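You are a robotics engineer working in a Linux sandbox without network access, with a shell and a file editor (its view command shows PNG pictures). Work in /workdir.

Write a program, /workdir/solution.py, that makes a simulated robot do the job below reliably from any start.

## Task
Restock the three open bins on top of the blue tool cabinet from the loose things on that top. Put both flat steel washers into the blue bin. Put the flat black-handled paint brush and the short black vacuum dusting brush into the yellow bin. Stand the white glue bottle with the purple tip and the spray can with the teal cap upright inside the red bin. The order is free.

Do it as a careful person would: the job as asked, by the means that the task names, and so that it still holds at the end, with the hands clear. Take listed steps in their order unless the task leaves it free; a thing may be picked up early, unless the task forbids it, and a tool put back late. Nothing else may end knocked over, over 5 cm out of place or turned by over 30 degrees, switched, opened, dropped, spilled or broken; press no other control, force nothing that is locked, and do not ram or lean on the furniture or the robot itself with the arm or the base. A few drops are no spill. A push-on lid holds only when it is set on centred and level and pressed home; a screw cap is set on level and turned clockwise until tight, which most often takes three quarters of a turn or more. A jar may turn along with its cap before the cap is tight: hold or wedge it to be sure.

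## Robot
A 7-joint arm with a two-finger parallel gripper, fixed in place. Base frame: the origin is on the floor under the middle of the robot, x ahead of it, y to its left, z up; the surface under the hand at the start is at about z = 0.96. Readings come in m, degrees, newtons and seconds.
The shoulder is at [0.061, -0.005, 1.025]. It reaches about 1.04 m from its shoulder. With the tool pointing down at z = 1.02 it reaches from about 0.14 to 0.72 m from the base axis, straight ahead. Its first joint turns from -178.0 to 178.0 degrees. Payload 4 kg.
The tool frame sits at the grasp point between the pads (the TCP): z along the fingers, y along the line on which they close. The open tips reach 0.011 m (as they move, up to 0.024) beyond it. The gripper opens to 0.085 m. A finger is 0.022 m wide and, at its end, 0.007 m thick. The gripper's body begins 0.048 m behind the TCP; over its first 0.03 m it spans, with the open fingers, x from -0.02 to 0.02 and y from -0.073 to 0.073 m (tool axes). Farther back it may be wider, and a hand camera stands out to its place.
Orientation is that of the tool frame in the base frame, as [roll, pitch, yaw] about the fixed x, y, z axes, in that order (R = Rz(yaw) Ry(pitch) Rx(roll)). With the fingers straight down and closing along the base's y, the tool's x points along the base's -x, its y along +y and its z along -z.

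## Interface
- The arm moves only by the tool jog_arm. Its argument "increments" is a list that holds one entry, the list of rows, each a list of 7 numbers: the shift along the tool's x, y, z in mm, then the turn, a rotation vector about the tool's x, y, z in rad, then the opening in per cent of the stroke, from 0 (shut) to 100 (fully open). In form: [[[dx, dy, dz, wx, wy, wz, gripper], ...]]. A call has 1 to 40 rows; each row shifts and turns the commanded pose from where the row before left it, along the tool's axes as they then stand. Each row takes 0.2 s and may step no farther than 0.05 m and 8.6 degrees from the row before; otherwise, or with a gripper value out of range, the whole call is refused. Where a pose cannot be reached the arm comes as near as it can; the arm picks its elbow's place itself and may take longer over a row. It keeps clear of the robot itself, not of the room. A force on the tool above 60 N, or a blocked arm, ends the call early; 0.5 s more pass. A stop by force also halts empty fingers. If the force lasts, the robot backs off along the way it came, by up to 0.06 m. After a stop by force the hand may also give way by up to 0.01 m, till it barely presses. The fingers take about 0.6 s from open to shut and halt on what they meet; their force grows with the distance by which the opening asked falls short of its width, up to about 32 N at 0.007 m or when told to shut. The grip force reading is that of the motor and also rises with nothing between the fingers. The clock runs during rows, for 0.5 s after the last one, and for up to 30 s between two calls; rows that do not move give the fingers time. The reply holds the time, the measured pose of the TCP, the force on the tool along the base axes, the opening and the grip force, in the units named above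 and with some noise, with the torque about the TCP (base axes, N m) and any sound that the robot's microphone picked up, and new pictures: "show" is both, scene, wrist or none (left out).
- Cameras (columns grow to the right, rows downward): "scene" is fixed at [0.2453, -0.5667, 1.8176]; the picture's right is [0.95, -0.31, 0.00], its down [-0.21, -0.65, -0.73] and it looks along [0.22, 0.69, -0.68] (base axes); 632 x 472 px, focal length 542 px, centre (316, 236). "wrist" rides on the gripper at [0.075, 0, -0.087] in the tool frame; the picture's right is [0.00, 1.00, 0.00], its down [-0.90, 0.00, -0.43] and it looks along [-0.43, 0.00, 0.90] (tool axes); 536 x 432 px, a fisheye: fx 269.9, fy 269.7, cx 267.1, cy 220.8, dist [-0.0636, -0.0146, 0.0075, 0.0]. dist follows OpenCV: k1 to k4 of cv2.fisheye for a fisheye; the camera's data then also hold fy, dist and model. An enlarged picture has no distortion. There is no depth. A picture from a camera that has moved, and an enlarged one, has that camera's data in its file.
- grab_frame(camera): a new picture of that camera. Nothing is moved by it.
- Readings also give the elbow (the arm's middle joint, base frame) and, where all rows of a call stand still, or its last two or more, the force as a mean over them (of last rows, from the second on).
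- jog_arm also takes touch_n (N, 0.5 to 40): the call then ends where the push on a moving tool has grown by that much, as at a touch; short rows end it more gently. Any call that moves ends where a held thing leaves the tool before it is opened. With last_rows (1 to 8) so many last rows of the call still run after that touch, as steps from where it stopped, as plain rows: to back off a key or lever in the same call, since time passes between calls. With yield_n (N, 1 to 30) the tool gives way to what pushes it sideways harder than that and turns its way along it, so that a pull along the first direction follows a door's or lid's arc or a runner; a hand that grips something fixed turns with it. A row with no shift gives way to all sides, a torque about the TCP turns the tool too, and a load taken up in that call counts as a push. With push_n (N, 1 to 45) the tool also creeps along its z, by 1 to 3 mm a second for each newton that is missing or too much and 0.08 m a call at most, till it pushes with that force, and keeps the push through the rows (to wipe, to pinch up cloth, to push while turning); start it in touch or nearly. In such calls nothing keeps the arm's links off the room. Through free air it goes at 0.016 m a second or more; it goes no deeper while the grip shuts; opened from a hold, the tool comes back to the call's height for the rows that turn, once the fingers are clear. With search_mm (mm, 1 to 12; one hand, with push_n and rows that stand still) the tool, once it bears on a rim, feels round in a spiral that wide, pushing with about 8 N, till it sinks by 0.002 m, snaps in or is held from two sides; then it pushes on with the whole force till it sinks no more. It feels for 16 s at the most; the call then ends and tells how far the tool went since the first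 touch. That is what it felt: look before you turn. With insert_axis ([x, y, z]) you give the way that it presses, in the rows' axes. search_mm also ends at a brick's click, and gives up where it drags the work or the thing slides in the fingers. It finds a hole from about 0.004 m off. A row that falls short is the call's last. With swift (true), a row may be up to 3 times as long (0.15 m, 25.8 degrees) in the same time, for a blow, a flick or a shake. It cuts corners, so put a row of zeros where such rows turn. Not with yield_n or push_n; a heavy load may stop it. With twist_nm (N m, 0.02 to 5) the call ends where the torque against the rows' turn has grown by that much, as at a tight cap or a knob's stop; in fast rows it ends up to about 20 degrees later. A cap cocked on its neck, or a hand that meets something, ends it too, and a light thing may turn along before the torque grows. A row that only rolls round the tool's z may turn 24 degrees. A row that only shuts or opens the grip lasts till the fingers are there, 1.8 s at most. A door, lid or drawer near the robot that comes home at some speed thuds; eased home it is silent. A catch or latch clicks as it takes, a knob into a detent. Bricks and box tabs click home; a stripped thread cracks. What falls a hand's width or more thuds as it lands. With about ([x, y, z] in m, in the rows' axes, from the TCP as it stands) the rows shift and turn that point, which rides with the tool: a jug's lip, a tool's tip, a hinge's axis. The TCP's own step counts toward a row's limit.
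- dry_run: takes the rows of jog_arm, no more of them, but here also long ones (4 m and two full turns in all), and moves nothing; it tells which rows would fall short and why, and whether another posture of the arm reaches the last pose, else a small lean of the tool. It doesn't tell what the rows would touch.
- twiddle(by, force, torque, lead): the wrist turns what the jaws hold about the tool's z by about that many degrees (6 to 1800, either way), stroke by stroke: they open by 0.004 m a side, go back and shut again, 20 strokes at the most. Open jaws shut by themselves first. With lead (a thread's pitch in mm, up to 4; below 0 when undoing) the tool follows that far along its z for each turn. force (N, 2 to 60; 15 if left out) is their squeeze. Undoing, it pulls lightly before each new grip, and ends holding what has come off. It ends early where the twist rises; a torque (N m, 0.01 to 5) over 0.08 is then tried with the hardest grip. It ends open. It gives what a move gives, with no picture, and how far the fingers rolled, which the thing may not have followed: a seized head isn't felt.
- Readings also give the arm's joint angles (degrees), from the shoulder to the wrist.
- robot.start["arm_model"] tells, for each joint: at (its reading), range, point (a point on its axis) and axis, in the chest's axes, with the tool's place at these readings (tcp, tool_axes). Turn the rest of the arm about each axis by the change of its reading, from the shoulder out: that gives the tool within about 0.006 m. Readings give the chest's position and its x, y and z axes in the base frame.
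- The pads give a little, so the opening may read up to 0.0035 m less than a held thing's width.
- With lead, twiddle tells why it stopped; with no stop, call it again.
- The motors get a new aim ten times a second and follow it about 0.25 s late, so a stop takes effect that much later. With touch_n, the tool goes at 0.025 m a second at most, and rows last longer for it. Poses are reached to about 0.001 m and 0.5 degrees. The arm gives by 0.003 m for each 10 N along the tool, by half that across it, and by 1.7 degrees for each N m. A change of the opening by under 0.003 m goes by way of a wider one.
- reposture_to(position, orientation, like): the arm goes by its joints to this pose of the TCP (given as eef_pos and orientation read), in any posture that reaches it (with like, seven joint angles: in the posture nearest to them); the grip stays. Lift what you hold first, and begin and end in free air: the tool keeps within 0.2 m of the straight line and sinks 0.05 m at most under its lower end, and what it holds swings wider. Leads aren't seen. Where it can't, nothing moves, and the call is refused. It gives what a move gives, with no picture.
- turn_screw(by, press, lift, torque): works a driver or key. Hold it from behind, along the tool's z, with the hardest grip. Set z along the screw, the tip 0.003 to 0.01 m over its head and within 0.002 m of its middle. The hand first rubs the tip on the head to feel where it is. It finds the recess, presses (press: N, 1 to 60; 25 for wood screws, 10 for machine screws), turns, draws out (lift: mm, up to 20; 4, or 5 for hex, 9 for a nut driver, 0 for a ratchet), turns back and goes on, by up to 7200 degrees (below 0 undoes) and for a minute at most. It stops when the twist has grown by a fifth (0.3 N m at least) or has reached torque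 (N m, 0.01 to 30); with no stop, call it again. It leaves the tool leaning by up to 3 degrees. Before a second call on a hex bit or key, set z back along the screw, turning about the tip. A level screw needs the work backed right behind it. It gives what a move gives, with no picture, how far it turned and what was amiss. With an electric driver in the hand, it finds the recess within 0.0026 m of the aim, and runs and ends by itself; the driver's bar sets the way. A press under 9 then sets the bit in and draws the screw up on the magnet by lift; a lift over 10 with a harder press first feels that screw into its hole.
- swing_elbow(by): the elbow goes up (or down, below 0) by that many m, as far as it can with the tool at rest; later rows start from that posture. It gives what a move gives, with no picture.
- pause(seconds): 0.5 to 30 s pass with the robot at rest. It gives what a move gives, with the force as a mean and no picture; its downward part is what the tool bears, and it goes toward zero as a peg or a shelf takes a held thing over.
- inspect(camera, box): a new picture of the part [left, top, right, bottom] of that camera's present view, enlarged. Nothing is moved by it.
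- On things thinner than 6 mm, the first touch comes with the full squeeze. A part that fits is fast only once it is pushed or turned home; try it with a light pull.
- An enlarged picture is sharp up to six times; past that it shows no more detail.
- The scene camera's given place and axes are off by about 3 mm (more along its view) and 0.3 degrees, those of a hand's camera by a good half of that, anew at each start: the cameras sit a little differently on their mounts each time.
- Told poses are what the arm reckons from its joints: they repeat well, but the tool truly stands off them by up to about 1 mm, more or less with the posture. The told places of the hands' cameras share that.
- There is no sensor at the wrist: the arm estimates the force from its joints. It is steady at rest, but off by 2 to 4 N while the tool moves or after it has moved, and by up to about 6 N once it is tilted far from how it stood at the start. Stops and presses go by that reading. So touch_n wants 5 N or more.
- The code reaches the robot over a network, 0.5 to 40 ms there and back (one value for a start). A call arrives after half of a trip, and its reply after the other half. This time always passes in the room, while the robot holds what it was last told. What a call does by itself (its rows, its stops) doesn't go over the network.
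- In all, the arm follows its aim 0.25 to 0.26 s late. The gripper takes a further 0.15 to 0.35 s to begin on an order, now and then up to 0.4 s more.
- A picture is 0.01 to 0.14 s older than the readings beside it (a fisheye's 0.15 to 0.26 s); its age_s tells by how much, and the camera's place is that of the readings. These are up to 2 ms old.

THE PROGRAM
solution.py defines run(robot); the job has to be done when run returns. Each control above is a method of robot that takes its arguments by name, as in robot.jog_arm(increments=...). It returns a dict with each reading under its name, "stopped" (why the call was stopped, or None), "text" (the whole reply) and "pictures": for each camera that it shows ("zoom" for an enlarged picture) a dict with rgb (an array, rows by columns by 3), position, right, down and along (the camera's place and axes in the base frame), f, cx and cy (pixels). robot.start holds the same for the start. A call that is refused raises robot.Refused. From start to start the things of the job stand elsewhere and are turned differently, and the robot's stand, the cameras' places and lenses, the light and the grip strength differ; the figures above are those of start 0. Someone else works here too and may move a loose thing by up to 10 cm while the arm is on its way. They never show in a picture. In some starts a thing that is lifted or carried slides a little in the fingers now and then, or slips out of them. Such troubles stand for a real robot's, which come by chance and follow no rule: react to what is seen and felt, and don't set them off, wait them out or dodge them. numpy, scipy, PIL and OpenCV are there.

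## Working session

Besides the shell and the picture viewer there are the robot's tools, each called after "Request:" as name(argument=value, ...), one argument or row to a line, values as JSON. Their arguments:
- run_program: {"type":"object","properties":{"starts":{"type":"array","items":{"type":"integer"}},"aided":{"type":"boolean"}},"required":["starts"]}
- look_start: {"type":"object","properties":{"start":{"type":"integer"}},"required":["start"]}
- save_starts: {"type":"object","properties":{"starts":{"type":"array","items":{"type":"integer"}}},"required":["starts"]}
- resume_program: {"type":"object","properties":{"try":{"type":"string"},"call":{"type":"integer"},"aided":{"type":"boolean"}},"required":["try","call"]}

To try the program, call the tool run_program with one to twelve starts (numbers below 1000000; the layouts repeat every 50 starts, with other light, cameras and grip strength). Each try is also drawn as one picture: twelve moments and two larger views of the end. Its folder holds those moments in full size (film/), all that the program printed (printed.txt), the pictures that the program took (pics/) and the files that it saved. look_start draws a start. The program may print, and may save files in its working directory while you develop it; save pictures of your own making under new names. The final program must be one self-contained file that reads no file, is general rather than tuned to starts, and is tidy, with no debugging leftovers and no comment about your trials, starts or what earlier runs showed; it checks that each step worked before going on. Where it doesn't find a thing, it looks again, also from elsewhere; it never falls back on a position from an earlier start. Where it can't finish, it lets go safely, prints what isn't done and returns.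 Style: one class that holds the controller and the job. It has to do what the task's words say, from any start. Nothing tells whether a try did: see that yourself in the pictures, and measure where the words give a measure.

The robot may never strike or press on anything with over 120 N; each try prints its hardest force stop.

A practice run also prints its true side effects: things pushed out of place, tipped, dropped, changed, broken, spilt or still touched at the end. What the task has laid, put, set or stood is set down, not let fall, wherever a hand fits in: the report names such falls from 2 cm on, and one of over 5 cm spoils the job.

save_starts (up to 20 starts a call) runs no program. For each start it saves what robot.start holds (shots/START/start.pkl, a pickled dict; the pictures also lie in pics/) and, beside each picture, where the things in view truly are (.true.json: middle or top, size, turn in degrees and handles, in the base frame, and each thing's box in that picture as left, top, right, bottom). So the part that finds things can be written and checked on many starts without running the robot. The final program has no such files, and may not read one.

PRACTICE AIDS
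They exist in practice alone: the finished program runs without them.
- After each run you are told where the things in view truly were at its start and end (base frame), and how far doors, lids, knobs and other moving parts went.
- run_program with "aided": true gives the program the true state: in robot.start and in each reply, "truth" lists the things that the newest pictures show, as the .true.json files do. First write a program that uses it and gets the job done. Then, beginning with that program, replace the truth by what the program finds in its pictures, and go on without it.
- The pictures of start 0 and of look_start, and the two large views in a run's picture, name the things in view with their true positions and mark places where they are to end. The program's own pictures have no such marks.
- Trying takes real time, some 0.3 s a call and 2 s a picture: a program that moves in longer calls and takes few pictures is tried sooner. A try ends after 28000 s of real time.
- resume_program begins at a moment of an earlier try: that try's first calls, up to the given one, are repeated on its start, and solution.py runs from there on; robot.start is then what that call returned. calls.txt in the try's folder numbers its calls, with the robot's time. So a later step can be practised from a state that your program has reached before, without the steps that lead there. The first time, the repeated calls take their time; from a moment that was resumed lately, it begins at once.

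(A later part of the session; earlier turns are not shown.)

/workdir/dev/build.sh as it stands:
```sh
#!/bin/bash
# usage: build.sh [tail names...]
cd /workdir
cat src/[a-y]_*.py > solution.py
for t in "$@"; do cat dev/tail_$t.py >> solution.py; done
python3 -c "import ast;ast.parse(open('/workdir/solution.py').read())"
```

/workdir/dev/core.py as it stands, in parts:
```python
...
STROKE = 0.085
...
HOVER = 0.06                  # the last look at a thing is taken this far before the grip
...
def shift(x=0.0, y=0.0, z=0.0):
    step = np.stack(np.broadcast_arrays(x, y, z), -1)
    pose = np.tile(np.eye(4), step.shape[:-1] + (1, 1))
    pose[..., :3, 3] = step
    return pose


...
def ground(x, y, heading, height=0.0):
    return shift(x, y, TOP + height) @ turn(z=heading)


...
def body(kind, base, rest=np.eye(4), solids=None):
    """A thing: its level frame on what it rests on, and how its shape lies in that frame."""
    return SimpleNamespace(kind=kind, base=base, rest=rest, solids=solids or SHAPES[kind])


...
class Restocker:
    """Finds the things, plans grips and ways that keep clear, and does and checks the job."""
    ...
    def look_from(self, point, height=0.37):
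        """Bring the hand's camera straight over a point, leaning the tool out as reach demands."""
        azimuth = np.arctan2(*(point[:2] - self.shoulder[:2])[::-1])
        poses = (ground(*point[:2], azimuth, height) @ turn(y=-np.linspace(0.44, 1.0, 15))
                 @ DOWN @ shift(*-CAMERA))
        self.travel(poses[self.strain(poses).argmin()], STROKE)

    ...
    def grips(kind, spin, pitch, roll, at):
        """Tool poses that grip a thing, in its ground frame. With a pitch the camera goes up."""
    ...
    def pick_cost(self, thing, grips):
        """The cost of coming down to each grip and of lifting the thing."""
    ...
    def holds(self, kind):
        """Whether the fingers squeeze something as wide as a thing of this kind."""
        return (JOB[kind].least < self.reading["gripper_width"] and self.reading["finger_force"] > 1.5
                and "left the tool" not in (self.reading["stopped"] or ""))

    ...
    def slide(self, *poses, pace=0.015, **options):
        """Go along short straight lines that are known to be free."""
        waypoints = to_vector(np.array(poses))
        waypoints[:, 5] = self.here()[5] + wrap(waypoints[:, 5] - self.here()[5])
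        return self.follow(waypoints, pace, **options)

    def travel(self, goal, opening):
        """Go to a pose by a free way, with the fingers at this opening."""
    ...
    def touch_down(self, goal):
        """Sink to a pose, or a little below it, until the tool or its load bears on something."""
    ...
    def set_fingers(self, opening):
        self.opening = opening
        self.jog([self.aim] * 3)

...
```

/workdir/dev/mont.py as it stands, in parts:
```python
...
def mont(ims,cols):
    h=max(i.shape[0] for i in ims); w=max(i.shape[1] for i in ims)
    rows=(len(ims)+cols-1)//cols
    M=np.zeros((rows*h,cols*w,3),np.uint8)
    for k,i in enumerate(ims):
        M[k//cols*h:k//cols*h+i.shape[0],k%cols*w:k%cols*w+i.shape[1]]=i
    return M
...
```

```bash
cd /workdir; python3 dev/ev.py '022_*' | grep -v "dust released" | cut -c1-130; grep -A12 -m1 "plan spray" runs/022_start108/notes.txt | grep -vE "grab" | cut -c1-290; python3 dev/wg.py '022_start108' 022_start114 022_start109 | cut -c1-200
```

```text
== 022_start106
#119 paint moved [ 1. -4.  0.] yaw -90.0 -92.0 tilt 0 0 hand dist 0.053 w 0.0288
#162 washer moved [ 3. -3.  0.] yaw 140.0 141.0 tilt 0 0 hand dist 0.023 w 0.026
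== 022_start108
#198 dust moved [2. 5. 0.] yaw -87.0 -85.0 tilt 91 91 hand dist 0.023 w 0.029
#217 can moved [5. 8. 3.] yaw -93.0 -99.0 tilt 0 6 hand dist 0.083 w 0.0395
#219 can moved [-18.  -9.  -3.] yaw -99.0 -99.0 tilt 6 0 hand dist 0.086 w 0.0427
#272 washer released/fell [138. 250. -25.] yaw -4.0 -100.0 tilt 0 0 hand dist 0.333 w 0.0206
#308 washer moved [10.  2.  0.] yaw -134.0 -134.0 tilt 0 0 hand dist 0.034 w 0.0
#324 washer released/fell [ 297. -220.  -26.] yaw -134.0 -163.0 tilt 0 0 hand dist 0.384 w 0.0206
== 022_start109
#150 paint released/fell [132. 106. -30.] yaw -172.0 -84.0 tilt 0 0 hand dist 0.23 w 0.0
#197 paint released/fell [ 0.  0. -5.] yaw -85.0 -85.0 tilt 18 0 hand dist 0.074 w 0.0248
#197 bin moved [ 0. -2.  0.] yaw -90.0 -89.0 tilt 0 0 hand dist 0.078 w 0.0248
== 022_start110
#156 washer moved [10.  0.  0.] yaw 107.0 105.0 tilt 0 0 hand dist 0.03 w 0.0
== 022_start111
== 022_start112
#82 paint moved [  3. -57.   0.] yaw 174.0 174.0 tilt 0 0 hand dist 0.045 w 0.0364
#85 paint moved [-6.  0.  0.] yaw 174.0 174.0 tilt 0 0 hand dist 0.096 w 0.0184
#90 paint slid [ -7.   1. -49.] yaw -84.0 -88.0 tilt 19 37 hand dist 0.138 w 0.018
#91 paint slid [-1.  0. -3.] yaw -88.0 -87.0 tilt 37 40 hand dist 0.097 w 0.018
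#92 paint released/fell [-19.   1. -53.] yaw -87.0 -99.0 tilt 40 0 hand dist 0.083 w 0.0248
#92 bin moved [ 1. -4.  0.] yaw -90.0 -89.0 tilt 0 0 hand dist 0.052 w 0.0248
#92 tooth moved [ 1. -4.  0.] yaw 0.0 1.0 tilt 0 0 hand dist 0.073 w 0.0248
#224 washer slid [-38. -11. -30.] yaw -53.0 -157.0 tilt 0 4 hand dist 0.067 w 0.0235
#225 washer slid [40. 13.  4.] yaw -157.0 -53.0 tilt 4 0 hand dist 0.003 w 0.0235
#225 washer slid [-41. -13.  -4.] yaw -53.0 -157.0 tilt 0 4 hand dist 0.051 w 0.0235
#226 washer released/fell [41. 12. -1.] yaw -157.0 -53.0 tilt 4 0 hand dist 0.024 w 0.0299
== 022_start113
#107 dust moved [1. 5. 0.] yaw -87.0 -85.0 tilt 91 91 hand dist 0.021 w 0.0288
#129 washer moved [-20.  14.   0.] yaw 112.0 112.0 tilt 0 0 hand dist 0.035 w 0.0
#130 washer moved [-13.   7.   0.] yaw 112.0 114.0 tilt 0 0 hand dist 0.082 w 0.0
== 022_start114
#81 paint moved [-36.   0.   0.] yaw -178.0 -178.0 tilt 0 0 hand dist 0.042 w 0.0
#144 washer moved [48. -2.  0.] yaw -92.0 83.0 tilt 0 0 hand dist 0.063 w 0.0384
#145 washer moved [-48.   2.   0.] yaw 83.0 -92.0 tilt 0 0 hand dist 0.066 w 0.0384
#145 washer moved [48. -2.  0.] yaw -92.0 83.0 tilt 0 0 hand dist 0.06 w 0.0384
#146 washer moved [-48.   2.   0.] yaw 83.0 -92.0 tilt 0 0 hand dist 0.066 w 0.0384
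#146 washer moved [48. -2.  0.] yaw -92.0 83.0 tilt 0 0 hand dist 0.06 w 0.0384
#147 washer moved [-48.   2.   0.] yaw 83.0 -92.0 tilt 0 0 hand dist 0.067 w 0.0263
#147 washer moved [48. -2.  0.] yaw -92.0 83.0 tilt 0 0 hand dist 0.061 w 0.0263
#148 washer moved [-48.   2.   0.] yaw 83.0 -92.0 tilt 0 0 hand dist 0.067 w 0.0216
#148 washer moved [48. -2.  0.] yaw -92.0 83.0 tilt 0 0 hand dist 0.061 w 0.0216
#149 washer moved [-48.   2.   0.] yaw 83.0 -92.0 tilt 0 0 hand dist 0.067 w 0.0384
#149 washer moved [48. -2.  0.] yaw -92.0 83.0 tilt 0 0 hand dist 0.061 w 0.0384
#150 washer moved [-48.   2.   0.] yaw 83.0 -92.0 tilt 0 0 hand dist 0.103 w 0.0384
#150 washer moved [48. -2.  0.] yaw -92.0 83.0 tilt 0 0 hand dist 0.1 w 0.0384
#151 washer moved [-48.   2.   0.] yaw 83.0 -92.0 tilt 0 0 hand dist 0.302 w 0.0851
#151 washer moved [48. -2.  0.] yaw -92.0 83.0 tilt 0 0 hand dist 0.3 w 0.0851
#152 washer moved [-48.   2.   0.] yaw 83.0 -92.0 tilt 0 0 hand dist 0.302 w 0.0851
#152 washer moved [48. -2.  0.] yaw -92.0 83.0 tilt 0 0 hand dist 0.3 w 0.0851
#153 washer moved [-48.   2.   0.] yaw 83.0 -92.0 tilt 0 0 hand dist 0.302 w 0.0851
#153 washer moved [48. -2.  0.] yaw -92.0 83.0 tilt 0 0 hand dist 0.3 w 0.0851
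#154 washer moved [-48.   2.   0.] yaw 83.0 -92.0 tilt 0 0 hand dist 0.263 w 0.0851
#154 washer moved [48. -2.  0.] yaw -92.0 83.0 tilt 0 0 hand dist 0.262 w 0.0851
#155 washer moved [-48.   2.   0.] yaw 83.0 -92.0 tilt 0 0 hand dist 0.263 w 0.0851
#155 washer moved [48. -2.  0.] yaw -92.0 83.0 tilt 0 0 hand dist 0.262 w 0.0851
#156 washer moved [-48.   2.   0.] yaw 83.0 -92.0 tilt 0 0 hand dist 0.263 w 0.0851
#156 washer moved [48. -2.  0.] yaw -92.0 83.0 tilt 0 0 hand dist 0.262 w 0.0851
#157 washer moved [-48.   2.   0.] yaw 83.0 -92.0 tilt 0 0 hand dist 0.271 w 0.0851
#157 washer moved [48. -2.  0.] yaw -92.0 83.0 tilt 0 0 hand dist 0.27 w 0.0851
#158 washer moved [-48.   2.   0.] yaw 83.0 -92.0 tilt 0 0 hand dist 0.271 w 0.0851
#158 washer moved [48. -2.  0.] yaw -92.0 83.0 tilt 0 0 hand dist 0.27 w 0.0851
#159 washer moved [-48.   2.   0.] yaw 83.0 -92.0 tilt 0 0 hand dist 0.271 w 0.0851
#159 washer moved [48. -2.  0.] yaw -92.0 83.0 tilt 0 0 hand dist 0.27 w 0.0851
#160 washer moved [-48.   2.   0.] yaw 83.0 -92.0 tilt 0 0 hand dist 0.318 w 0.0851
#160 washer moved [48. -2.  0.] yaw -92.0 83.0 tilt 0 0 hand dist 0.318 w 0.0851
#161 washer moved [-48.   2.   0.] yaw 83.0 -92.0 tilt 0 0 hand dist 0.318 w 0.0851
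#161 washer moved [48. -2.  0.] yaw -92.0 83.0 tilt 0 0 hand dist 0.318 w 0.0851
#169 washer moved [-48.   2.   0.] yaw 83.0 -92.0 tilt 0 0 hand dist 0.405 w 0.0851
#169 washer moved [48. -2.  0.] yaw -92.0 83.0 tilt 0 0 hand dist 0.427 w 0.0851
#170 washer moved [-48.   2.   0.] yaw 83.0 -92.0 tilt 0 0 hand dist 0.405 w 0.0851
#170 washer moved [48. -2.  0.] yaw -92.0 83.0 tilt 0 0 hand dist 0.427 w 0.0851
#171 washer moved [-48.   2.   0.] yaw 83.0 -92.0 tilt 0 0 hand dist 0.309 w 0.0851
#171 washer moved [48. -2.  0.] yaw -92.0 83.0 tilt 0 0 hand dist 0.336 w 0.0851
#172 washer moved [-48.   2.   0.] yaw 83.0 -92.0 tilt 0 0 hand dist 0.309 w 0.0851
#172 washer moved [48. -2.  0.] yaw -92.0 83.0 tilt 0 0 hand dist 0.336 w 0.0851
#173 washer moved [-48.   2.   0.] yaw 83.0 -92.0 tilt 0 0 hand dist 0.309 w 0.0851
#173 washer moved [48. -2.  0.] yaw -92.0 83.0 tilt 0 0 hand dist 0.336 w 0.0851
#174 washer moved [-48.   2.   0.] yaw 83.0 -92.0 tilt 0 0 hand dist 0.309 w 0.0851
#174 washer moved [48. -2.  0.] yaw -92.0 83.0 tilt 0 0 hand dist 0.336 w 0.0851
#175 washer moved [-48.   2.   0.] yaw 83.0 -92.0 tilt 0 0 hand dist 0.336 w 0.0851
#175 washer moved [48. -2.  0.] yaw -92.0 83.0 tilt 0 0 hand dist 0.36 w 0.0851
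#176 washer moved [-48.   2.   0.] yaw 83.0 -92.0 tilt 0 0 hand dist 0.336 w 0.0851
#176 washer moved [48. -2.  0.] yaw -92.0 83.0 tilt 0 0 hand dist 0.36 w 0.0851
#177 washer moved [-48.   2.   0.] yaw 83.0 -92.0 tilt 0 0 hand dist 0.336 w 0.0851
#177 washer moved [48. -2.  0.] yaw -92.0 83.0 tilt 0 0 hand dist 0.36 w 0.0851
#178 washer moved [-48.   2.   0.] yaw 83.0 -92.0 tilt 0 0 hand dist 0.336 w 0.0851
#178 washer moved [48. -2.  0.] yaw -92.0 83.0 tilt 0 0 hand dist 0.36 w 0.0851
#179 washer moved [-48.   2.   0.] yaw 83.0 -92.0 tilt 0 0 hand dist 0.26 w 0.0851
#179 washer moved [48. -2.  0.] yaw -92.0 83.0 tilt 0 0 hand dist 0.259 w 0.0851
#180 washer moved [-48.   2.   0.] yaw 83.0 -92.0 tilt 0 0 hand dist 0.26 w 0.0851
#180 washer moved [48. -2.  0.] yaw -92.0 83.0 tilt 0 0 hand dist 0.259 w 0.0851
#181 washer moved [-48.   2.   0.] yaw 83.0 -92.0 tilt 0 0 hand dist 0.26 w 0.0851
#181 washer moved [48. -2.  0.] yaw -92.0 83.0 tilt 0 0 hand dist 0.259 w 0.0851
#182 washer moved [-48.   2.   0.] yaw 83.0 -92.0 tilt 0 0 hand dist 0.26 w 0.0851
#182 washer moved [48. -2.  0.] yaw -92.0 83.0 tilt 0 0 hand dist 0.259 w 0.0851
#183 washer moved [-48.   2.   0.] yaw 83.0 -92.0 tilt 0 0 hand dist 0.083 w 0.0375
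#183 washer moved [48. -2.  0.] yaw -92.0 83.0 tilt 0 0 hand dist 0.095 w 0.0375
#184 washer moved [-48.   2.   0.] yaw 83.0 -92.0 tilt 0 0 hand dist 0.083 w 0.0375
#184 washer moved [48. -2.  0.] yaw -92.0 83.0 tilt 0 0 hand dist 0.095 w 0.0375
#185 washer moved [-48.   2.   0.] yaw 83.0 -92.0 tilt 0 0 hand dist 0.083 w 0.0375
#185 washer moved [48. -2.  0.] yaw -92.0 83.0 tilt 0 0 hand dist 0.095 w 0.0375
#186 washer moved [-48.   2.   0.] yaw 83.0 -92.0 tilt 0 0 hand dist 0.083 w 0.0375
#186 washer moved [48. -2.  0.] yaw -92.0 83.0 tilt 0 0 hand dist 0.095 w 0.0375
#187 washer moved [-48.   2.   0.] yaw 83.0 -92.0 tilt 0 0 hand dist 0.028 w 0.0375
#187 washer moved [48. -2.  0.] yaw -92.0 83.0 tilt 0 0 hand dist 0.054 w 0.0375
#188 washer moved [-48.   2.   0.] yaw 83.0 -92.0 tilt 0 0 hand dist 0.022 w 0.0375
#188 washer moved [48. -2.  0.] yaw -92.0 83.0 tilt 0 0 hand dist 0.052 w 0.0375
#189 washer moved [-48.   2.   0.] yaw 83.0 -92.0 tilt 0 0 hand dist 0.022 w 0.0375
#189 washer moved [48. -2.  0.] yaw -92.0 83.0 tilt 0 0 hand dist 0.052 w 0.0375
#190 washer moved [-48.   2.   0.] yaw 83.0 -92.0 tilt 0 0 hand dist 0.023 w 0.026
#190 washer moved [48. -2.  0.] yaw -92.0 83.0 tilt 0 0 hand dist 0.052 w 0.026
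#191 washer moved [-48.   2.   0.] yaw 83.0 -92.0 tilt 0 0 hand dist 0.023 w 0.0232
#191 washer moved [47. -2.  0.] yaw -92.0 82.0 tilt 0 0 hand dist 0.052 w 0.0232
#192 washer released/fell [-47.   2.   0.] yaw 82.0 -92.0 tilt 0 0 hand dist 0.053 w 0.0213
#192 washer moved [49. -1.  0.] yaw -92.0 80.0 tilt 0 0 hand dist 0.07 w 0.0213
#193 washer moved [-49.   1.   0.] yaw 80.0 -92.0 tilt 0 0 hand dist 0.304 w 0.0851
#193 washer moved [49. -1.  0.] yaw -92.0 80.0 tilt 0 0 hand dist 0.304 w 0.0851
#194 washer moved [-49.   1.   0.] yaw 80.0 -92.0 tilt 0 0 hand dist 0.304 w 0.0851
#194 washer moved [49. -1.  0.] yaw -92.0 80.0 tilt 0 0 hand dist 0.304 w 0.0851
#195 washer moved [-49.   1.   0.] yaw 80.0 -92.0 tilt 0 0 hand dist 0.304 w 0.0851
#195 washer moved [49. -1.  0.] yaw -92.0 80.0 tilt 0 0 hand dist 0.304 w 0.0851
#196 washer moved [-49.   1.   0.] yaw 80.0 -92.0 tilt 0 0 hand dist 0.263 w 0.0851
#196 washer moved [49. -1.  0.] yaw -92.0 80.0 tilt 0 0 hand dist 0.263 w 0.0851
#197 washer moved [-49.   1.   0.] yaw 80.0 -92.0 tilt 0 0 hand dist 0.263 w 0.0851
#197 washer moved [49. -1.  0.] yaw -92.0 80.0 tilt 0 0 hand dist 0.263 w 0.0851
#198 washer moved [-49.   1.   0.] yaw 80.0 -92.0 tilt 0 0 hand dist 0.263 w 0.0851
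#198 washer moved [49. -1.  0.] yaw -92.0 80.0 tilt 0 0 hand dist 0.263 w 0.0851
#199 washer moved [-49.   1.   0.] yaw 80.0 -92.0 tilt 0 0 hand dist 0.27 w 0.0851
#199 washer moved [49. -1.  0.] yaw -92.0 80.0 tilt 0 0 hand dist 0.27 w 0.0851
#200 washer moved [-49.   1.   0.] yaw 80.0 -92.0 tilt 0 0 hand dist 0.27 w 0.0851
#200 washer moved [49. -1.  0.] yaw -92.0 80.0 tilt 0 0 hand dist 0.27 w 0.0851
#201 washer moved [-49.   1.   0.] yaw 80.0 -92.0 tilt 0 0 hand dist 0.27 w 0.0851
#201 washer moved [49. -1.  0.] yaw -92.0 80.0 tilt 0 0 hand dist 0.27 w 0.0851
#202 washer moved [-49.   1.   0.] yaw 80.0 -92.0 tilt 0 0 hand dist 0.32 w 0.0851
#202 washer moved [49. -1.  0.] yaw -92.0 80.0 tilt 0 0 hand dist 0.32 w 0.0851
#203 washer moved [-49.   1.   0.] yaw 80.0 -92.0 tilt 0 0 hand dist 0.32 w 0.0851
#203 washer moved [49. -1.  0.] yaw -92.0 80.0 tilt 0 0 hand dist 0.32 w 0.0851
#204 washer moved [-49.   1.   0.] yaw 80.0 -92.0 tilt 0 0 hand dist 0.32 w 0.0851
#204 washer moved [49. -1.  0.] yaw -92.0 80.0 tilt 0 0 hand dist 0.32 w 0.0851
#205 washer moved [-49.   1.   0.] yaw 80.0 -92.0 tilt 0 0 hand dist 0.399 w 0.0851
#205 washer moved [49. -1.  0.] yaw -92.0 80.0 tilt 0 0 hand dist 0.4 w 0.0851
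#206 washer moved [-49.   1.   0.] yaw 80.0 -92.0 tilt 0 0 hand dist 0.399 w 0.0851
#206 washer moved [49. -1.  0.] yaw -92.0 80.0 tilt 0 0 hand dist 0.4 w 0.0851
#207 washer moved [-49.   1.   0.] yaw 80.0 -92.0 tilt 0 0 hand dist 0.399 w 0.0851
#207 washer moved [49. -1.  0.] yaw -92.0 80.0 tilt 0 0 hand dist 0.4 w 0.0851
#211 washer moved [-49.   1.   0.] yaw 80.0 -92.0 tilt 0 0 hand dist 0.413 w 0.0851
#211 washer moved [49. -1.  0.] yaw -92.0 80.0 tilt 0 0 hand dist 0.434 w 0.0851
#212 washer moved [-49.   1.   0.] yaw 80.0 -92.0 tilt 0 0 hand dist 0.413 w 0.0851
#212 washer moved [49. -1.  0.] yaw -92.0 80.0 tilt 0 0 hand dist 0.434 w 0.0851
#213 washer moved [-49.   1.   0.] yaw 80.0 -92.0 tilt 0 0 hand dist 0.311 w 0.0851
#213 washer moved [49. -1.  0.] yaw -92.0 80.0 tilt 0 0 hand dist 0.338 w 0.0851
#214 washer moved [-49.   1.   0.] yaw 80.0 -92.0 tilt 0 0 hand dist 0.311 w 0.0851
#214 washer moved [49. -1.  0.] yaw -92.0 80.0 tilt 0 0 hand dist 0.338 w 0.0851
#215 washer moved [-49.   1.   0.] yaw 80.0 -92.0 tilt 0 0 hand dist 0.311 w 0.0851
#215 washer moved [49. -1.  0.] yaw -92.0 80.0 tilt 0 0 hand dist 0.338 w 0.0851
#216 washer moved [-49.   1.   0.] yaw 80.0 -92.0 tilt 0 0 hand dist 0.311 w 0.0851
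#216 washer moved [49. -1.  0.] yaw -92.0 80.0 tilt 0 0 hand dist 0.338 w 0.0851
#217 washer moved [-49.   1.   0.] yaw 80.0 -92.0 tilt 0 0 hand dist 0.329 w 0.0851
#217 washer moved [49. -1.  0.] yaw -92.0 80.0 tilt 0 0 hand dist 0.353 w 0.0851
#218 washer moved [-49.   1.   0.] yaw 80.0 -92.0 tilt 0 0 hand dist 0.329 w 0.0851
#218 washer moved [49. -1.  0.] yaw -92.0 80.0 tilt 0 0 hand dist 0.353 w 0.0851
#219 washer moved [-49.   1.   0.] yaw 80.0 -92.0 tilt 0 0 hand dist 0.329 w 0.0851
#219 washer moved [49. -1.  0.] yaw -92.0 80.0 tilt 0 0 hand dist 0.353 w 0.0851
#220 washer moved [-49.   1.   0.] yaw 80.0 -92.0 tilt 0 0 hand dist 0.329 w 0.0851
#220 washer moved [49. -1.  0.] yaw -92.0 80.0 tilt 0 0 hand dist 0.353 w 0.0851
#221 washer moved [-49.   1.   0.] yaw 80.0 -92.0 tilt 0 0 hand dist 0.26 w 0.0851
#221 washer moved [49. -1.  0.] yaw -92.0 80.0 tilt 0 0 hand dist 0.259 w 0.0851
#222 washer moved [-49.   1.   0.] yaw 80.0 -92.0 tilt 0 0 hand dist 0.26 w 0.0851
#222 washer moved [49. -1.  0.] yaw -92.0 80.0 tilt 0 0 hand dist 0.259 w 0.0851
#223 washer moved [-49.   1.   0.] yaw 80.0 -92.0 tilt 0 0 hand dist 0.26 w 0.0851
#223 washer moved [49. -1.  0.] yaw -92.0 80.0 tilt 0 0 hand dist 0.259 w 0.0851
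#224 washer moved [-49.   1.   0.] yaw 80.0 -92.0 tilt 0 0 hand dist 0.26 w 0.0851
#224 washer moved [49. -1.  0.] yaw -92.0 80.0 tilt 0 0 hand dist 0.259 w 0.0851
#225 washer moved [-49.   1.   0.] yaw 80.0 -92.0 tilt 0 0 hand dist 0.083 w 0.0381
#225 washer moved [49. -1.  0.] yaw -92.0 80.0 tilt 0 0 hand dist 0.096 w 0.0381
#226 washer moved [-49.   1.   0.] yaw 80.0 -92.0 tilt 0 0 hand dist 0.083 w 0.0381
#226 washer moved [49. -1.  0.] yaw -92.0 80.0 tilt 0 0 hand dist 0.096 w 0.0381
#227 washer moved [-49.   1.   0.] yaw 80.0 -92.0 tilt 0 0 hand dist 0.083 w 0.0381
#227 washer moved [49. -1.  0.] yaw -92.0 80.0 tilt 0 0 hand dist 0.096 w 0.0381
#228 washer moved [-49.   1.   0.] yaw 80.0 -92.0 tilt 0 0 hand dist 0.083 w 0.0381
#228 washer moved [49. -1.  0.] yaw -92.0 80.0 tilt 0 0 hand dist 0.096 w 0.0381
#229 washer moved [-49.   1.   0.] yaw 80.0 -92.0 tilt 0 0 hand dist 0.028 w 0.0381
#229 washer moved [49. -1.  0.] yaw -92.0 80.0 tilt 0 0 hand dist 0.056 w 0.0381
#230 washer moved [-49.   1.   0.] yaw 80.0 -92.0 tilt 0 0 hand dist 0.022 w 0.0381
#230 washer moved [49. -1.  0.] yaw -92.0 80.0 tilt 0 0 hand dist 0.053 w 0.0381
#231 washer moved [-49.   1.   0.] yaw 80.0 -92.0 tilt 0 0 hand dist 0.022 w 0.0381
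#231 washer moved [49. -1.  0.] yaw -92.0 80.0 tilt 0 0 hand dist 0.053 w 0.0381
#232 washer moved [-49.   1.   0.] yaw 80.0 -92.0 tilt 0 0 hand dist 0.023 w 0.026
#232 washer moved [49. -1.  0.] yaw -92.0 80.0 tilt 0 0 hand dist 0.053 w 0.026
#233 washer moved [-49.   1.   0.] yaw 80.0 -92.0 tilt 0 0 hand dist 0.023 w 0.0241
#233 washer moved [49. -1.  0.] yaw -92.0 80.0 tilt 0 0 hand dist 0.054 w 0.0241
#234 washer released/fell [-49.   1.   0.] yaw 80.0 -92.0 tilt 0 0 hand dist 0.053 w 0.0241
#234 washer moved [48. -2. 30.] yaw -92.0 80.0 tilt 0 0 hand dist 0.071 w 0.0241
#235 washer released/fell [-48.   2. -30.] yaw 80.0 -92.0 tilt 0 0 hand dist 0.219 w 0.0241
#235 washer moved [186. -31. 141.] yaw 92.0 -109.0 tilt 0 5 hand dist 0.249 w 0.0241
    [13] plan spray can [0.409, 0.85, 0.0, 0.0, 0.052, -0.002, 0.0, 0.103, 0.01, 0.0, -0.017, 0.023, 0.137] 1.08
    [13] way [0.0, 0.0, 0.0, 0.0, 0.0, 0.0, 0.039, 0.0] 0.0
#35 jog_arm 13  t 42.9 [0.4664, -0.2291, 1.1203] [-179.9, -48.9, 23.2] F [-0.6, 1.2, 1.1] w 0.0851 0.1 q [-23, 13, 45, 101, -60, 80, 108]  
    [13] round spray can 0.064 0.046 0.141 0.002
    [13] round glue bottle 0.026 0.017 0.065 0.001
    [13] tall spray can 0.143
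    [13] again spray can [0.513, -0.208, 0.96] 0.002
#38 jog_arm 14 {'touch_n': 8} t 46.4 [0.5078, -0.2116, 1.081] [-179.9, -48.8, 23.2] F [0.8, 0.6, 1.8] w 0.0851 0.0 q [-20, 17, 42, 105, -64, 73, 110]  
#39 jog_arm 3  t 48.5 [0.5081, -0.2113, 1.0809] [179.7, -48.9, 23.5] F [1.2, 1.7, 1.1] w 0.0655 22.5 q [-20, 17, 42, 105, -65, 72, 111]  
#40 jog_arm 7  t 50.4 [0.5076, -0.2118, 1.1113] [180.0, -48.9, 23.3] F [-0.8, 1.7, 0.2] w 0.0661 22.1 q [-19, 15, 42, 101, -62, 74, 105]  ['heard: pop']
    [14] placing [0.052, -0.002, -0.0, 0.106, 0.01, 0.0, -0.017, 0.018, 0.124] 0.0
== 022_start108 [(40, 'heard: pop'), (272, 'heard: thud'), (324, 'heard: thud')]
269 z22.9 F1 r-0.0 p-0.1 | z22.9 F3 r-0.0 p0.0 | z24.1 F4 r-0.1 p-0.3 stop rel [-1. -0.] [(23.1, 4.8), (23.1, 5.1), (20.6, 0.0)]
321 z22.9 F2 r0.2 p0.0 | z22.8 F4 r0.1 p0.0 | z24.0 F6 r0.2 p0.0 stop rel [-4.  0.] [(23.1, 4.9), (23.1, 5.0), (20.6, 0.0)]
== 022_start109 [(150, 'heard: thud')]
236 z22.9 F2 r0.1 p0.7 | z22.8 F4 r0.1 p0.7 | z24.2 F8 r0.1 p0.6 stop rel [2. 0.] [(23.5, 7.2), (23.5, 6.6), (23.5, 6.4)]
261 z22.9 F2 r0.1 p0.5 | z22.9 F4 r0.1 p0.5 | z24.1 F5 r0.1 p0.4 stop rel [3. 0.] [(23.5, 6.5), (23.5, 6.0), (23.1, 6.4)]
== 022_start114 []
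147 z22.8 F1 r-0.1 p0.0 | z22.8 F4 r-0.1 p0.0 | z24.2 F4 r0.0 p0.0 stop rel [-50. -26.] [(21.6, 1.7)]
190 z22.9 F1 r-0.2 p0.1 | z22.8 F3 r-0.2 p0.1 | z24.0 F5 r-0.0 p0.1 stop rel [0. 0.] [(23.2, 5.0), (21.3, 0.0)]
232 z22.9 F0 r0.0 p0.1 | z22.8 F2 r-0.0 p0.1 | z24.0 F3 r-0.0 p0.0 stop rel [-0.  0.] [(24.1, 6.4), (24.1, 6.6), (24.1, 6.7)]
258 z22.9 F1 r0.1 p0.2 | z22.9 F3 r-0.0 p0.2 | z24.0 F5 r0.0 p0.1 stop rel [2. 1.] [(23.5, 5.0), (23.5, 4.5), (23.5, 4.0)]
```

```bash
cd /workdir; cat > dev/ev.py <<'EOF'
import sys,glob,pickle,numpy as np
from scipy.spatial.transform import Rotation as Ro
from scipy.optimize import linear_sum_assignment as lsa
SH={'black dusting brush attachment':'dust','black-handled paint brush':'paint','contact cleaner can':'can','glue bottle':'glue','parts bin':'bin','washer':'washer','toothbrush':'tooth'}
for d in sorted(sum((glob.glob(f'/workdir/runs/{a}') for a in sys.argv[1:]),[])):
    st,L=pickle.load(open(d+'/log.pkl','rb')); out=[]; S={}; fmax=0
    for i,(n,k,r) in enumerate([('start',{},st)]+L):
        if 'eef_pos' in r: p=np.array(r['eef_pos']); R=Ro.from_euler('xyz',r['orientation'],degrees=True).as_matrix(); ff=r['finger_force']; w=r['gripper_width']; fmax=max(fmax,ff)
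        out+=[f'#{i} '+l for l in r['text'].split('\n') if 'heard' in l]
        for name,nm in SH.items():
            T=[t for t in r.get('truth') or [] if t['name']==name and 'centre' in t]; O=S.setdefault(nm,[]); N={'bin':3,'washer':2}.get(nm,1)
            new=[]
            for t in T:
                c=np.array(t['centre']); rel=R.T@(c-p)
                new.append(dict(c=c,rel=rel,t=t,held=ff>2 and w>0.005 and np.linalg.norm(rel)<(0.035 if nm=='washer' else 0.12) and nm not in('bin','tooth') and abs(rel[1])<0.02))
            C=np.array([[min(np.linalg.norm(o['c']-a['c']),0.005+0.05*np.linalg.norm(o['rel']-a['rel']) if o['held'] else 9) for o in O] for a in new]).reshape(len(new),len(O))
            m=dict(zip(*lsa(np.sqrt(C))))
            for j,a in enumerate(new):
                if j not in m or (len(O)<N and C[j,m[j]]>0.11): O.append(a); continue
                o=O[m[j]]; dc=a['c']-o['c']; dr=a['rel']-o['rel']; both=o['held'] and a['held']
                lim=0.0025 if both or nm=='bin' else 0.018 if nm=='dust' and o['held'] else 0.007
                if np.linalg.norm(dr if both else dc)>lim and not (w<0.002 and not o['held'] and nm in('washer','paint') and abs(dc[2])<0.002):
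                    out.append(f"#{i} {nm} {'slid' if both else 'fell' if o['held'] else 'moved'} {(1000*(dr if both else dc)).round().astype(int).tolist()} tilt {o['t']['tilt']}>{a['t']['tilt']} d{1000*np.linalg.norm(p-o['c']):.0f} w{1000*w:.0f}")
                o.update(a)
    print('==',d.split('/')[-1],f'grip {fmax:.0f}:','; '.join(out[:10]))
EOF
python3 - <<'EOF'
import pickle,json,numpy as np,cv2,sys
sys.path.insert(0,'dev'); from mont import mont
st,L=pickle.load(open('runs/022_start108/log.pkl','rb'))
for i in (38,39,40,41):
    r=L[i-1][2]; print(i,r.get('gripper_width'),r['stopped'],[ (t.get('centre'),t.get('tilt')) for t in r['truth'] if t['name'] in('lid','contact cleaner can')])
pic=lambda L,i:list(L[i-1][2]['pictures'].values())[0]['rgb'][...,::-1]
g=[i for i,(n,k,r) in enumerate(L,1) if n=='grab_frame' and i>40][:2]
ims=[pic(L,i) for i in g]
st,L=pickle.load(open('runs/022_start109/log.pkl','rb'))
g=[i for i,(n,k,r) in enumerate(L,1) if n=='grab_frame' and i>40][:2]
ims+=[pic(L,i) for i in g]
st,L=pickle.load(open('runs/022_start112/log.pkl','rb'))
z=[i for i,(n,k,r) in enumerate(L,1) if n=='inspect' and i>226][:1]
ims+=[pic(L,i) for i in z]
cv2.imwrite('dev/v.png',mont([cv2.resize(i,None,fx=.8,fy=.8,interpolation=cv2.INTER_AREA) for i in ims],3))
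EOF
sed -n '/^#41 /,/^#48 /p' runs/022_start108/notes.txt | grep jog | cut -c1-220;  sed -n '/^#38 /,/^#46 /p' runs/022_start109/notes.txt | grep jog | cut -c1-190; grep "flat washer blue" runs/022_start112/notes.txt | head -5
```

```text
38 0.0851 None [([0.511, -0.208, 1.041], 0), ([0.511, -0.208, 1.113], 0)]
39 0.0655 None [([0.512, -0.209, 1.041], 0), ([0.512, -0.209, 1.113], 0)]
40 0.0661 None [([0.511, -0.211, 1.041], 0), ([0.511, -0.21, 1.114], 1)]
41 0.0661 None [([0.511, -0.211, 1.041], 0), ([0.802, -0.192, 1.233], 1)]
#41 jog_arm 21  t 55.7 [0.7984, -0.1926, 1.23] [179.9, -48.7, 0.1] F [0.6, 2.6, 1.1] w 0.0661 22.5 q [-3, 37, 46, 47, -55, 64, 39]  
#44 jog_arm 26 {'touch_n': 8} t 61.6 [0.7978, -0.1931, 1.1097] [179.9, -48.7, 0.1] F [1.3, 2.1, 2.4] w 0.0661 22.5 q [0, 37, 41, 69, -62, 48, 56]  
#45 jog_arm 22 {'touch_n': 6} t 66.5 [0.7985, -0.1927, 1.0802] [179.9, -48.7, 0.1] F [1.8, 2.6, 0.7] w 0.0661 22.5 q [0, 38, 40, 72, -66, 44, 61]  
#46 jog_arm 3  t 68.0 [0.7985, -0.1927, 1.0802] [179.9, -48.7, 0.1] F [1.6, 2.4, 0.9] w 0.0808 0.1 q [0, 38, 40, 72, -66, 44, 61]  
#47 jog_arm 15  t 71.5 [0.7979, -0.1926, 1.229] [179.9, -48.7, 0.1] F [0.2, 2.9, 1.6] w 0.0808 0.0 q [-2, 37, 47, 47, -56, 65, 39]  
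#48 jog_arm 7  t 73.4 [0.7071, -0.1877, 1.2181] [-179.9, -27.6, -16.2] F [1.0, 1.0, 1.5] w 0.0851 0.2 q [0, 38, 55, 33, -41, 90, 13]  
#38 jog_arm 14 {'touch_n': 8} t 46.2 [0.3777, -0.2237, 1.0813] [179.7, -48.7, 0.2] F [0.7, -1.4, 4.8] w 0.0853 0.1 q [43, -50, 59, 126, 40, 38, 1]  
#39 jog_arm 3  t 48.2 [0.3774, -0.2237, 1.0814] [179.7, -48.8, 0.2] F [0.5, -1.1, 4.2] w 0.0656 32.5 q [43, -50, 58, 126, 40, 38, 1]  
#40 jog_arm 7  t 50.9 [0.3777, -0.2235, 1.1125] [179.7, -49.0, 0.2] F [1.2, -0.5, 6.4] w 0.0653 32.7 q [42, -50, 54, 122, 37, 43, 2]  
#41 jog_arm 25  t 57.1 [0.6988, -0.193, 1.2309] [179.8, -48.8, 0.4] F [2.1, -1.6, 1.4] w 0.0653 32.8 q [112, -34, 101, 71, 36, 51, -2]  
#44 jog_arm 26 {'touch_n': 8} t 62.9 [0.6996, -0.1928, 1.1169] [179.7, -48.7, 0.4] F [-0.6, -1.2, 1.5] w 0.0653 32.6 q [110, -37, 107, 88, 42, 33, -9] stopped in row 25: the force on the too
#45 jog_arm 10  t 65.4 [0.6993, -0.1917, 1.23] [179.8, -48.8, 0.4] F [-0.1, -2.2, -1.1] w 0.0653 32.3 q [112, -34, 100, 71, 37, 51, -3]  
#46 jog_arm 3  t 67.2 [0.6993, -0.1893, 1.23] [179.8, -48.8, 0.4] F [-0.6, -2.6, -1.0] w 0.0653 33.2 q [112, -34, 100, 71, 37, 51, -3]  
    [33] flat washer blue [0.52, 0.13, 0.12]
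    [35] flat washer blue [0.51, 0.14, 0.14]
    [41] flat washer blue [0.58, 0.5, 0.18]
    [43] flat washer blue [0.59, 0.5]
    [48] flat washer blue [0.49, 0.43, 0.17]
```

View /workdir/dev/v.png

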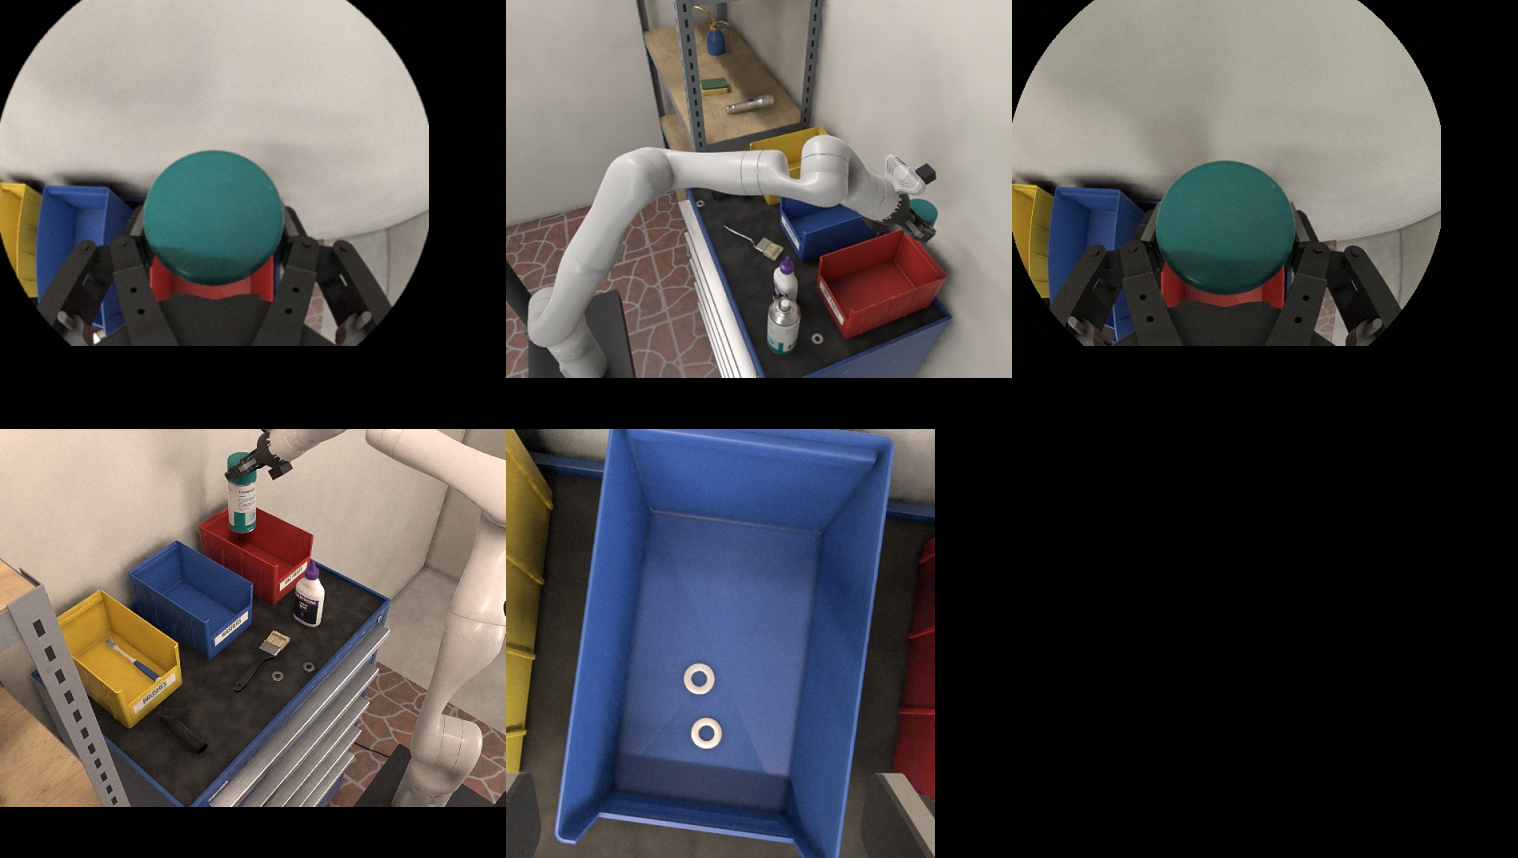

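```bash
cd /workdir; python3 dev/ev.py '022_*' '020_*' '019_*' | cut -c1-420; python3 - <<'EOF'
import pickle,glob,numpy as np
for d in sorted(glob.glob('runs/022*')):
    st,L=pickle.load(open(d+'/log.pkl','rb')); j=[i for i,(n,k,r) in enumerate(L) if r.get('finger_force',0)>10][0]
    print(d[-3:],[(r['gripper_width'],r['force'][2],[round(1000*(r['eef_pos'][2]-t['centre'][2]+0.081)) for t in r['truth'] if 'can' in t['name']]) for n,k,r in L[j:j+3] if 'force' in r])
EOF
```

```text
== 019_start50 grip 44: 
== 019_start69 grip 40: #145 bin moved [0, -4, 0] tilt 0>0 d29 w28; #150 paint moved [1, -8, 0] tilt 0>0 d72 w28; #150 bin moved [2, -8, 0] tilt 0>0 d28 w28; #150 tooth moved [2, -7, 0] tilt 0>0 d67 w28; #151 bin moved [0, -3, 0] tilt 0>0 d30 w28
== 019_start71 grip 22: #110 paint moved [-27, 4, 16] tilt 0>8 d74 w0; #111 paint moved [-11, -1, 30] tilt 8>28 d111 w0; #112 paint moved [23, -8, -46] tilt 28>0 d233 w85; #153 paint slid [8, 1, -24] tilt 0>0 d48 w28; #157 dust moved [-4, -18, -7] tilt 82>91 d162 w38
== 020_start100 grip 34: #117 paint slid [7, 0, -25] tilt 0>0 d36 w28
== 020_start101 grip 37: 
== 020_start102 grip 20: 
== 020_start103 grip 26: #130 washer moved [-13, -93, 0] tilt 0>0 d25 w38; #398 heard: thud; #398 washer fell [48, 41, -30] tilt 0>0 d191 w22
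== 020_start104 grip 43: #109 paint slid [7, 3, -24] tilt 0>0 d35 w28; #180 heard: thud; #180 washer fell [89, 73, -27] tilt 0>0 d219 w22
== 020_start105 grip 26: 
== 020_start106 grip 45: #33 heard: pop; #33 can fell [18, 111, -78] tilt 0>90 d341 w65; #38 heard: thud; #109 glue fell [-6, -5, -1] tilt 7>1 d63 w60; #241 glue fell [-6, -7, -1] tilt 6>0 d63 w60; #418 can moved [-20, 2, 0] tilt 90>90 d165 w29; #420 glue fell [-6, -4, 0] tilt 4>0 d63 w60
== 020_start107 grip 42: 
== 022_start106 grip 44: 
== 022_start108 grip 23: #40 heard: pop; #40 can slid [-24, 1, 19] tilt 0>0 d70 w66; #217 can moved [5, 8, 3] tilt 0>6 d83 w40; #219 can moved [-18, -9, -3] tilt 6>0 d86 w43; #272 heard: thud; #272 washer fell [138, 250, -25] tilt 0>0 d333 w21; #324 heard: thud; #324 washer fell [297, -220, -26] tilt 0>0 d384 w21
== 022_start109 grip 33: #40 can slid [-26, -1, 18] tilt 0>1 d72 w65; #150 heard: thud; #150 paint fell [132, 106, -30] tilt 0>0 d230 w0; #218 paint slid [3, -3, -26] tilt 0>0 d48 w28
== 022_start110 grip 33: 
== 022_start111 grip 32: #115 paint slid [9, 1, -21] tilt 0>0 d34 w28
== 022_start112 grip 42: #82 paint moved [3, -57, 0] tilt 0>0 d45 w36; #90 paint slid [-7, 1, -49] tilt 19>37 d138 w18; #91 paint slid [-1, 0, -3] tilt 37>40 d97 w18; #92 paint fell [-19, 1, -53] tilt 40>0 d83 w25; #92 bin moved [1, -4, 0] tilt 0>0 d52 w25; #113 paint slid [6, -2, -21] tilt 0>0 d42 w29
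== 022_start113 grip 30: 
== 022_start114 grip 27: #144 washer moved [33, 53, 0] tilt 0>0 d28 w38
106 [(0.0652, -0.1, [121]), (0.0652, -5.5, [121]), (0.0652, -4.0, [121])]
108 [(0.0655, 1.1, [121]), (0.0661, 0.2, [151]), (0.0661, 1.1, [270])]
109 [(0.0656, 4.2, [121]), (0.0653, 6.4, [153]), (0.0653, 1.4, [153])]
110 [(0.0656, 1.4, [121]), (0.0656, -2.2, [122]), (0.0656, -2.0, [121])]
111 [(0.0655, 0.8, [122]), (0.0655, -5.0, [122]), (0.0655, -5.5, [122])]
112 [(0.066, -0.3, [121]), (0.066, -3.9, [121]), (0.066, -3.9, [122])]
113 [(0.0655, 3.8, [121]), (0.0655, -2.6, [121]), (0.0655, -1.8, [122])]
114 [(0.0655, -0.6, [121]), (0.0655, -4.6, [121]), (0.0655, -5.5, [121])]
```

```bash
cd /workdir; cat > dev/tail_can.py <<'EOF'


def run(robot):
    R=Restocker(robot); R.cabinet=None
    def tru(r): 
        T={t['name']:t for t in r.get('truth') or [] if 'centre' in t}
        return T.get('contact cleaner can'),T.get('lid'),T.get('glue bottle')
    R.look_from(np.array([0.45,-0.15,0.96])); c,l,g=tru(robot.grab_frame(camera='wrist'))
    R.things=[body('glue bottle',ground(*g['centre'][:2],0))] if g else []
    out=[]
    for i in range(14):
        th=body('spray can',ground(*c['centre'][:2],0))
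        sp=np.linspace(-1.2,1.2,25); G=R.grips('spray can',sp,0.85,0,0); k=(R.pick_cost(th,G)+0.01*sp**2).argmin(); goal=th.base@G[k]
        if i==0: R.things.append(th); R.travel(goal@shift(z=-HOVER),STROKE); R.things.pop()
        R.slide(goal,pace=0.01); R.set_fingers(0); o=[]; bad=False
        for poses,pace in (([shift(z=0.03)@goal],0.006),([shift(z=0.145)@goal],0.022),([shift(0.2,0,0.145)@goal],0.022),([shift(z=0.145)@goal],0.022),([shift(z=0.035)@goal],0.005)):
            R.slide(*poses,pace=pace); r=R.reading; c,l,g=tru(r)
            s=round(1000*(r['eef_pos'][2]-c['centre'][2]-0.040)) if c else None
            o.append(str(s)+''.join(' '+x[7:] for x in r['text'].split('\n') if 'heard' in x))
            if not c or c['tilt']>20 or not R.holds('spray can') or 'pop' in r['text']: bad=True; break
        if bad or abs(s)>1: out.append(f"{i}:{','.join(o)} tilt {c and c['tilt']}")
        if bad: 
            c,l,g=tru(robot.pause(seconds=2)); out.append(str([(t['centre'],t['tilt']) for t in (c,l) if t])+f" w{r['gripper_width']}"); break
        R.touch_down(goal); R.set_fingers(STROKE); c,l,g=tru(R.reading)
    print(i+1,'cycles',' | '.join(out))
EOF
dev/build.sh can
```

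```text
(no output)
```

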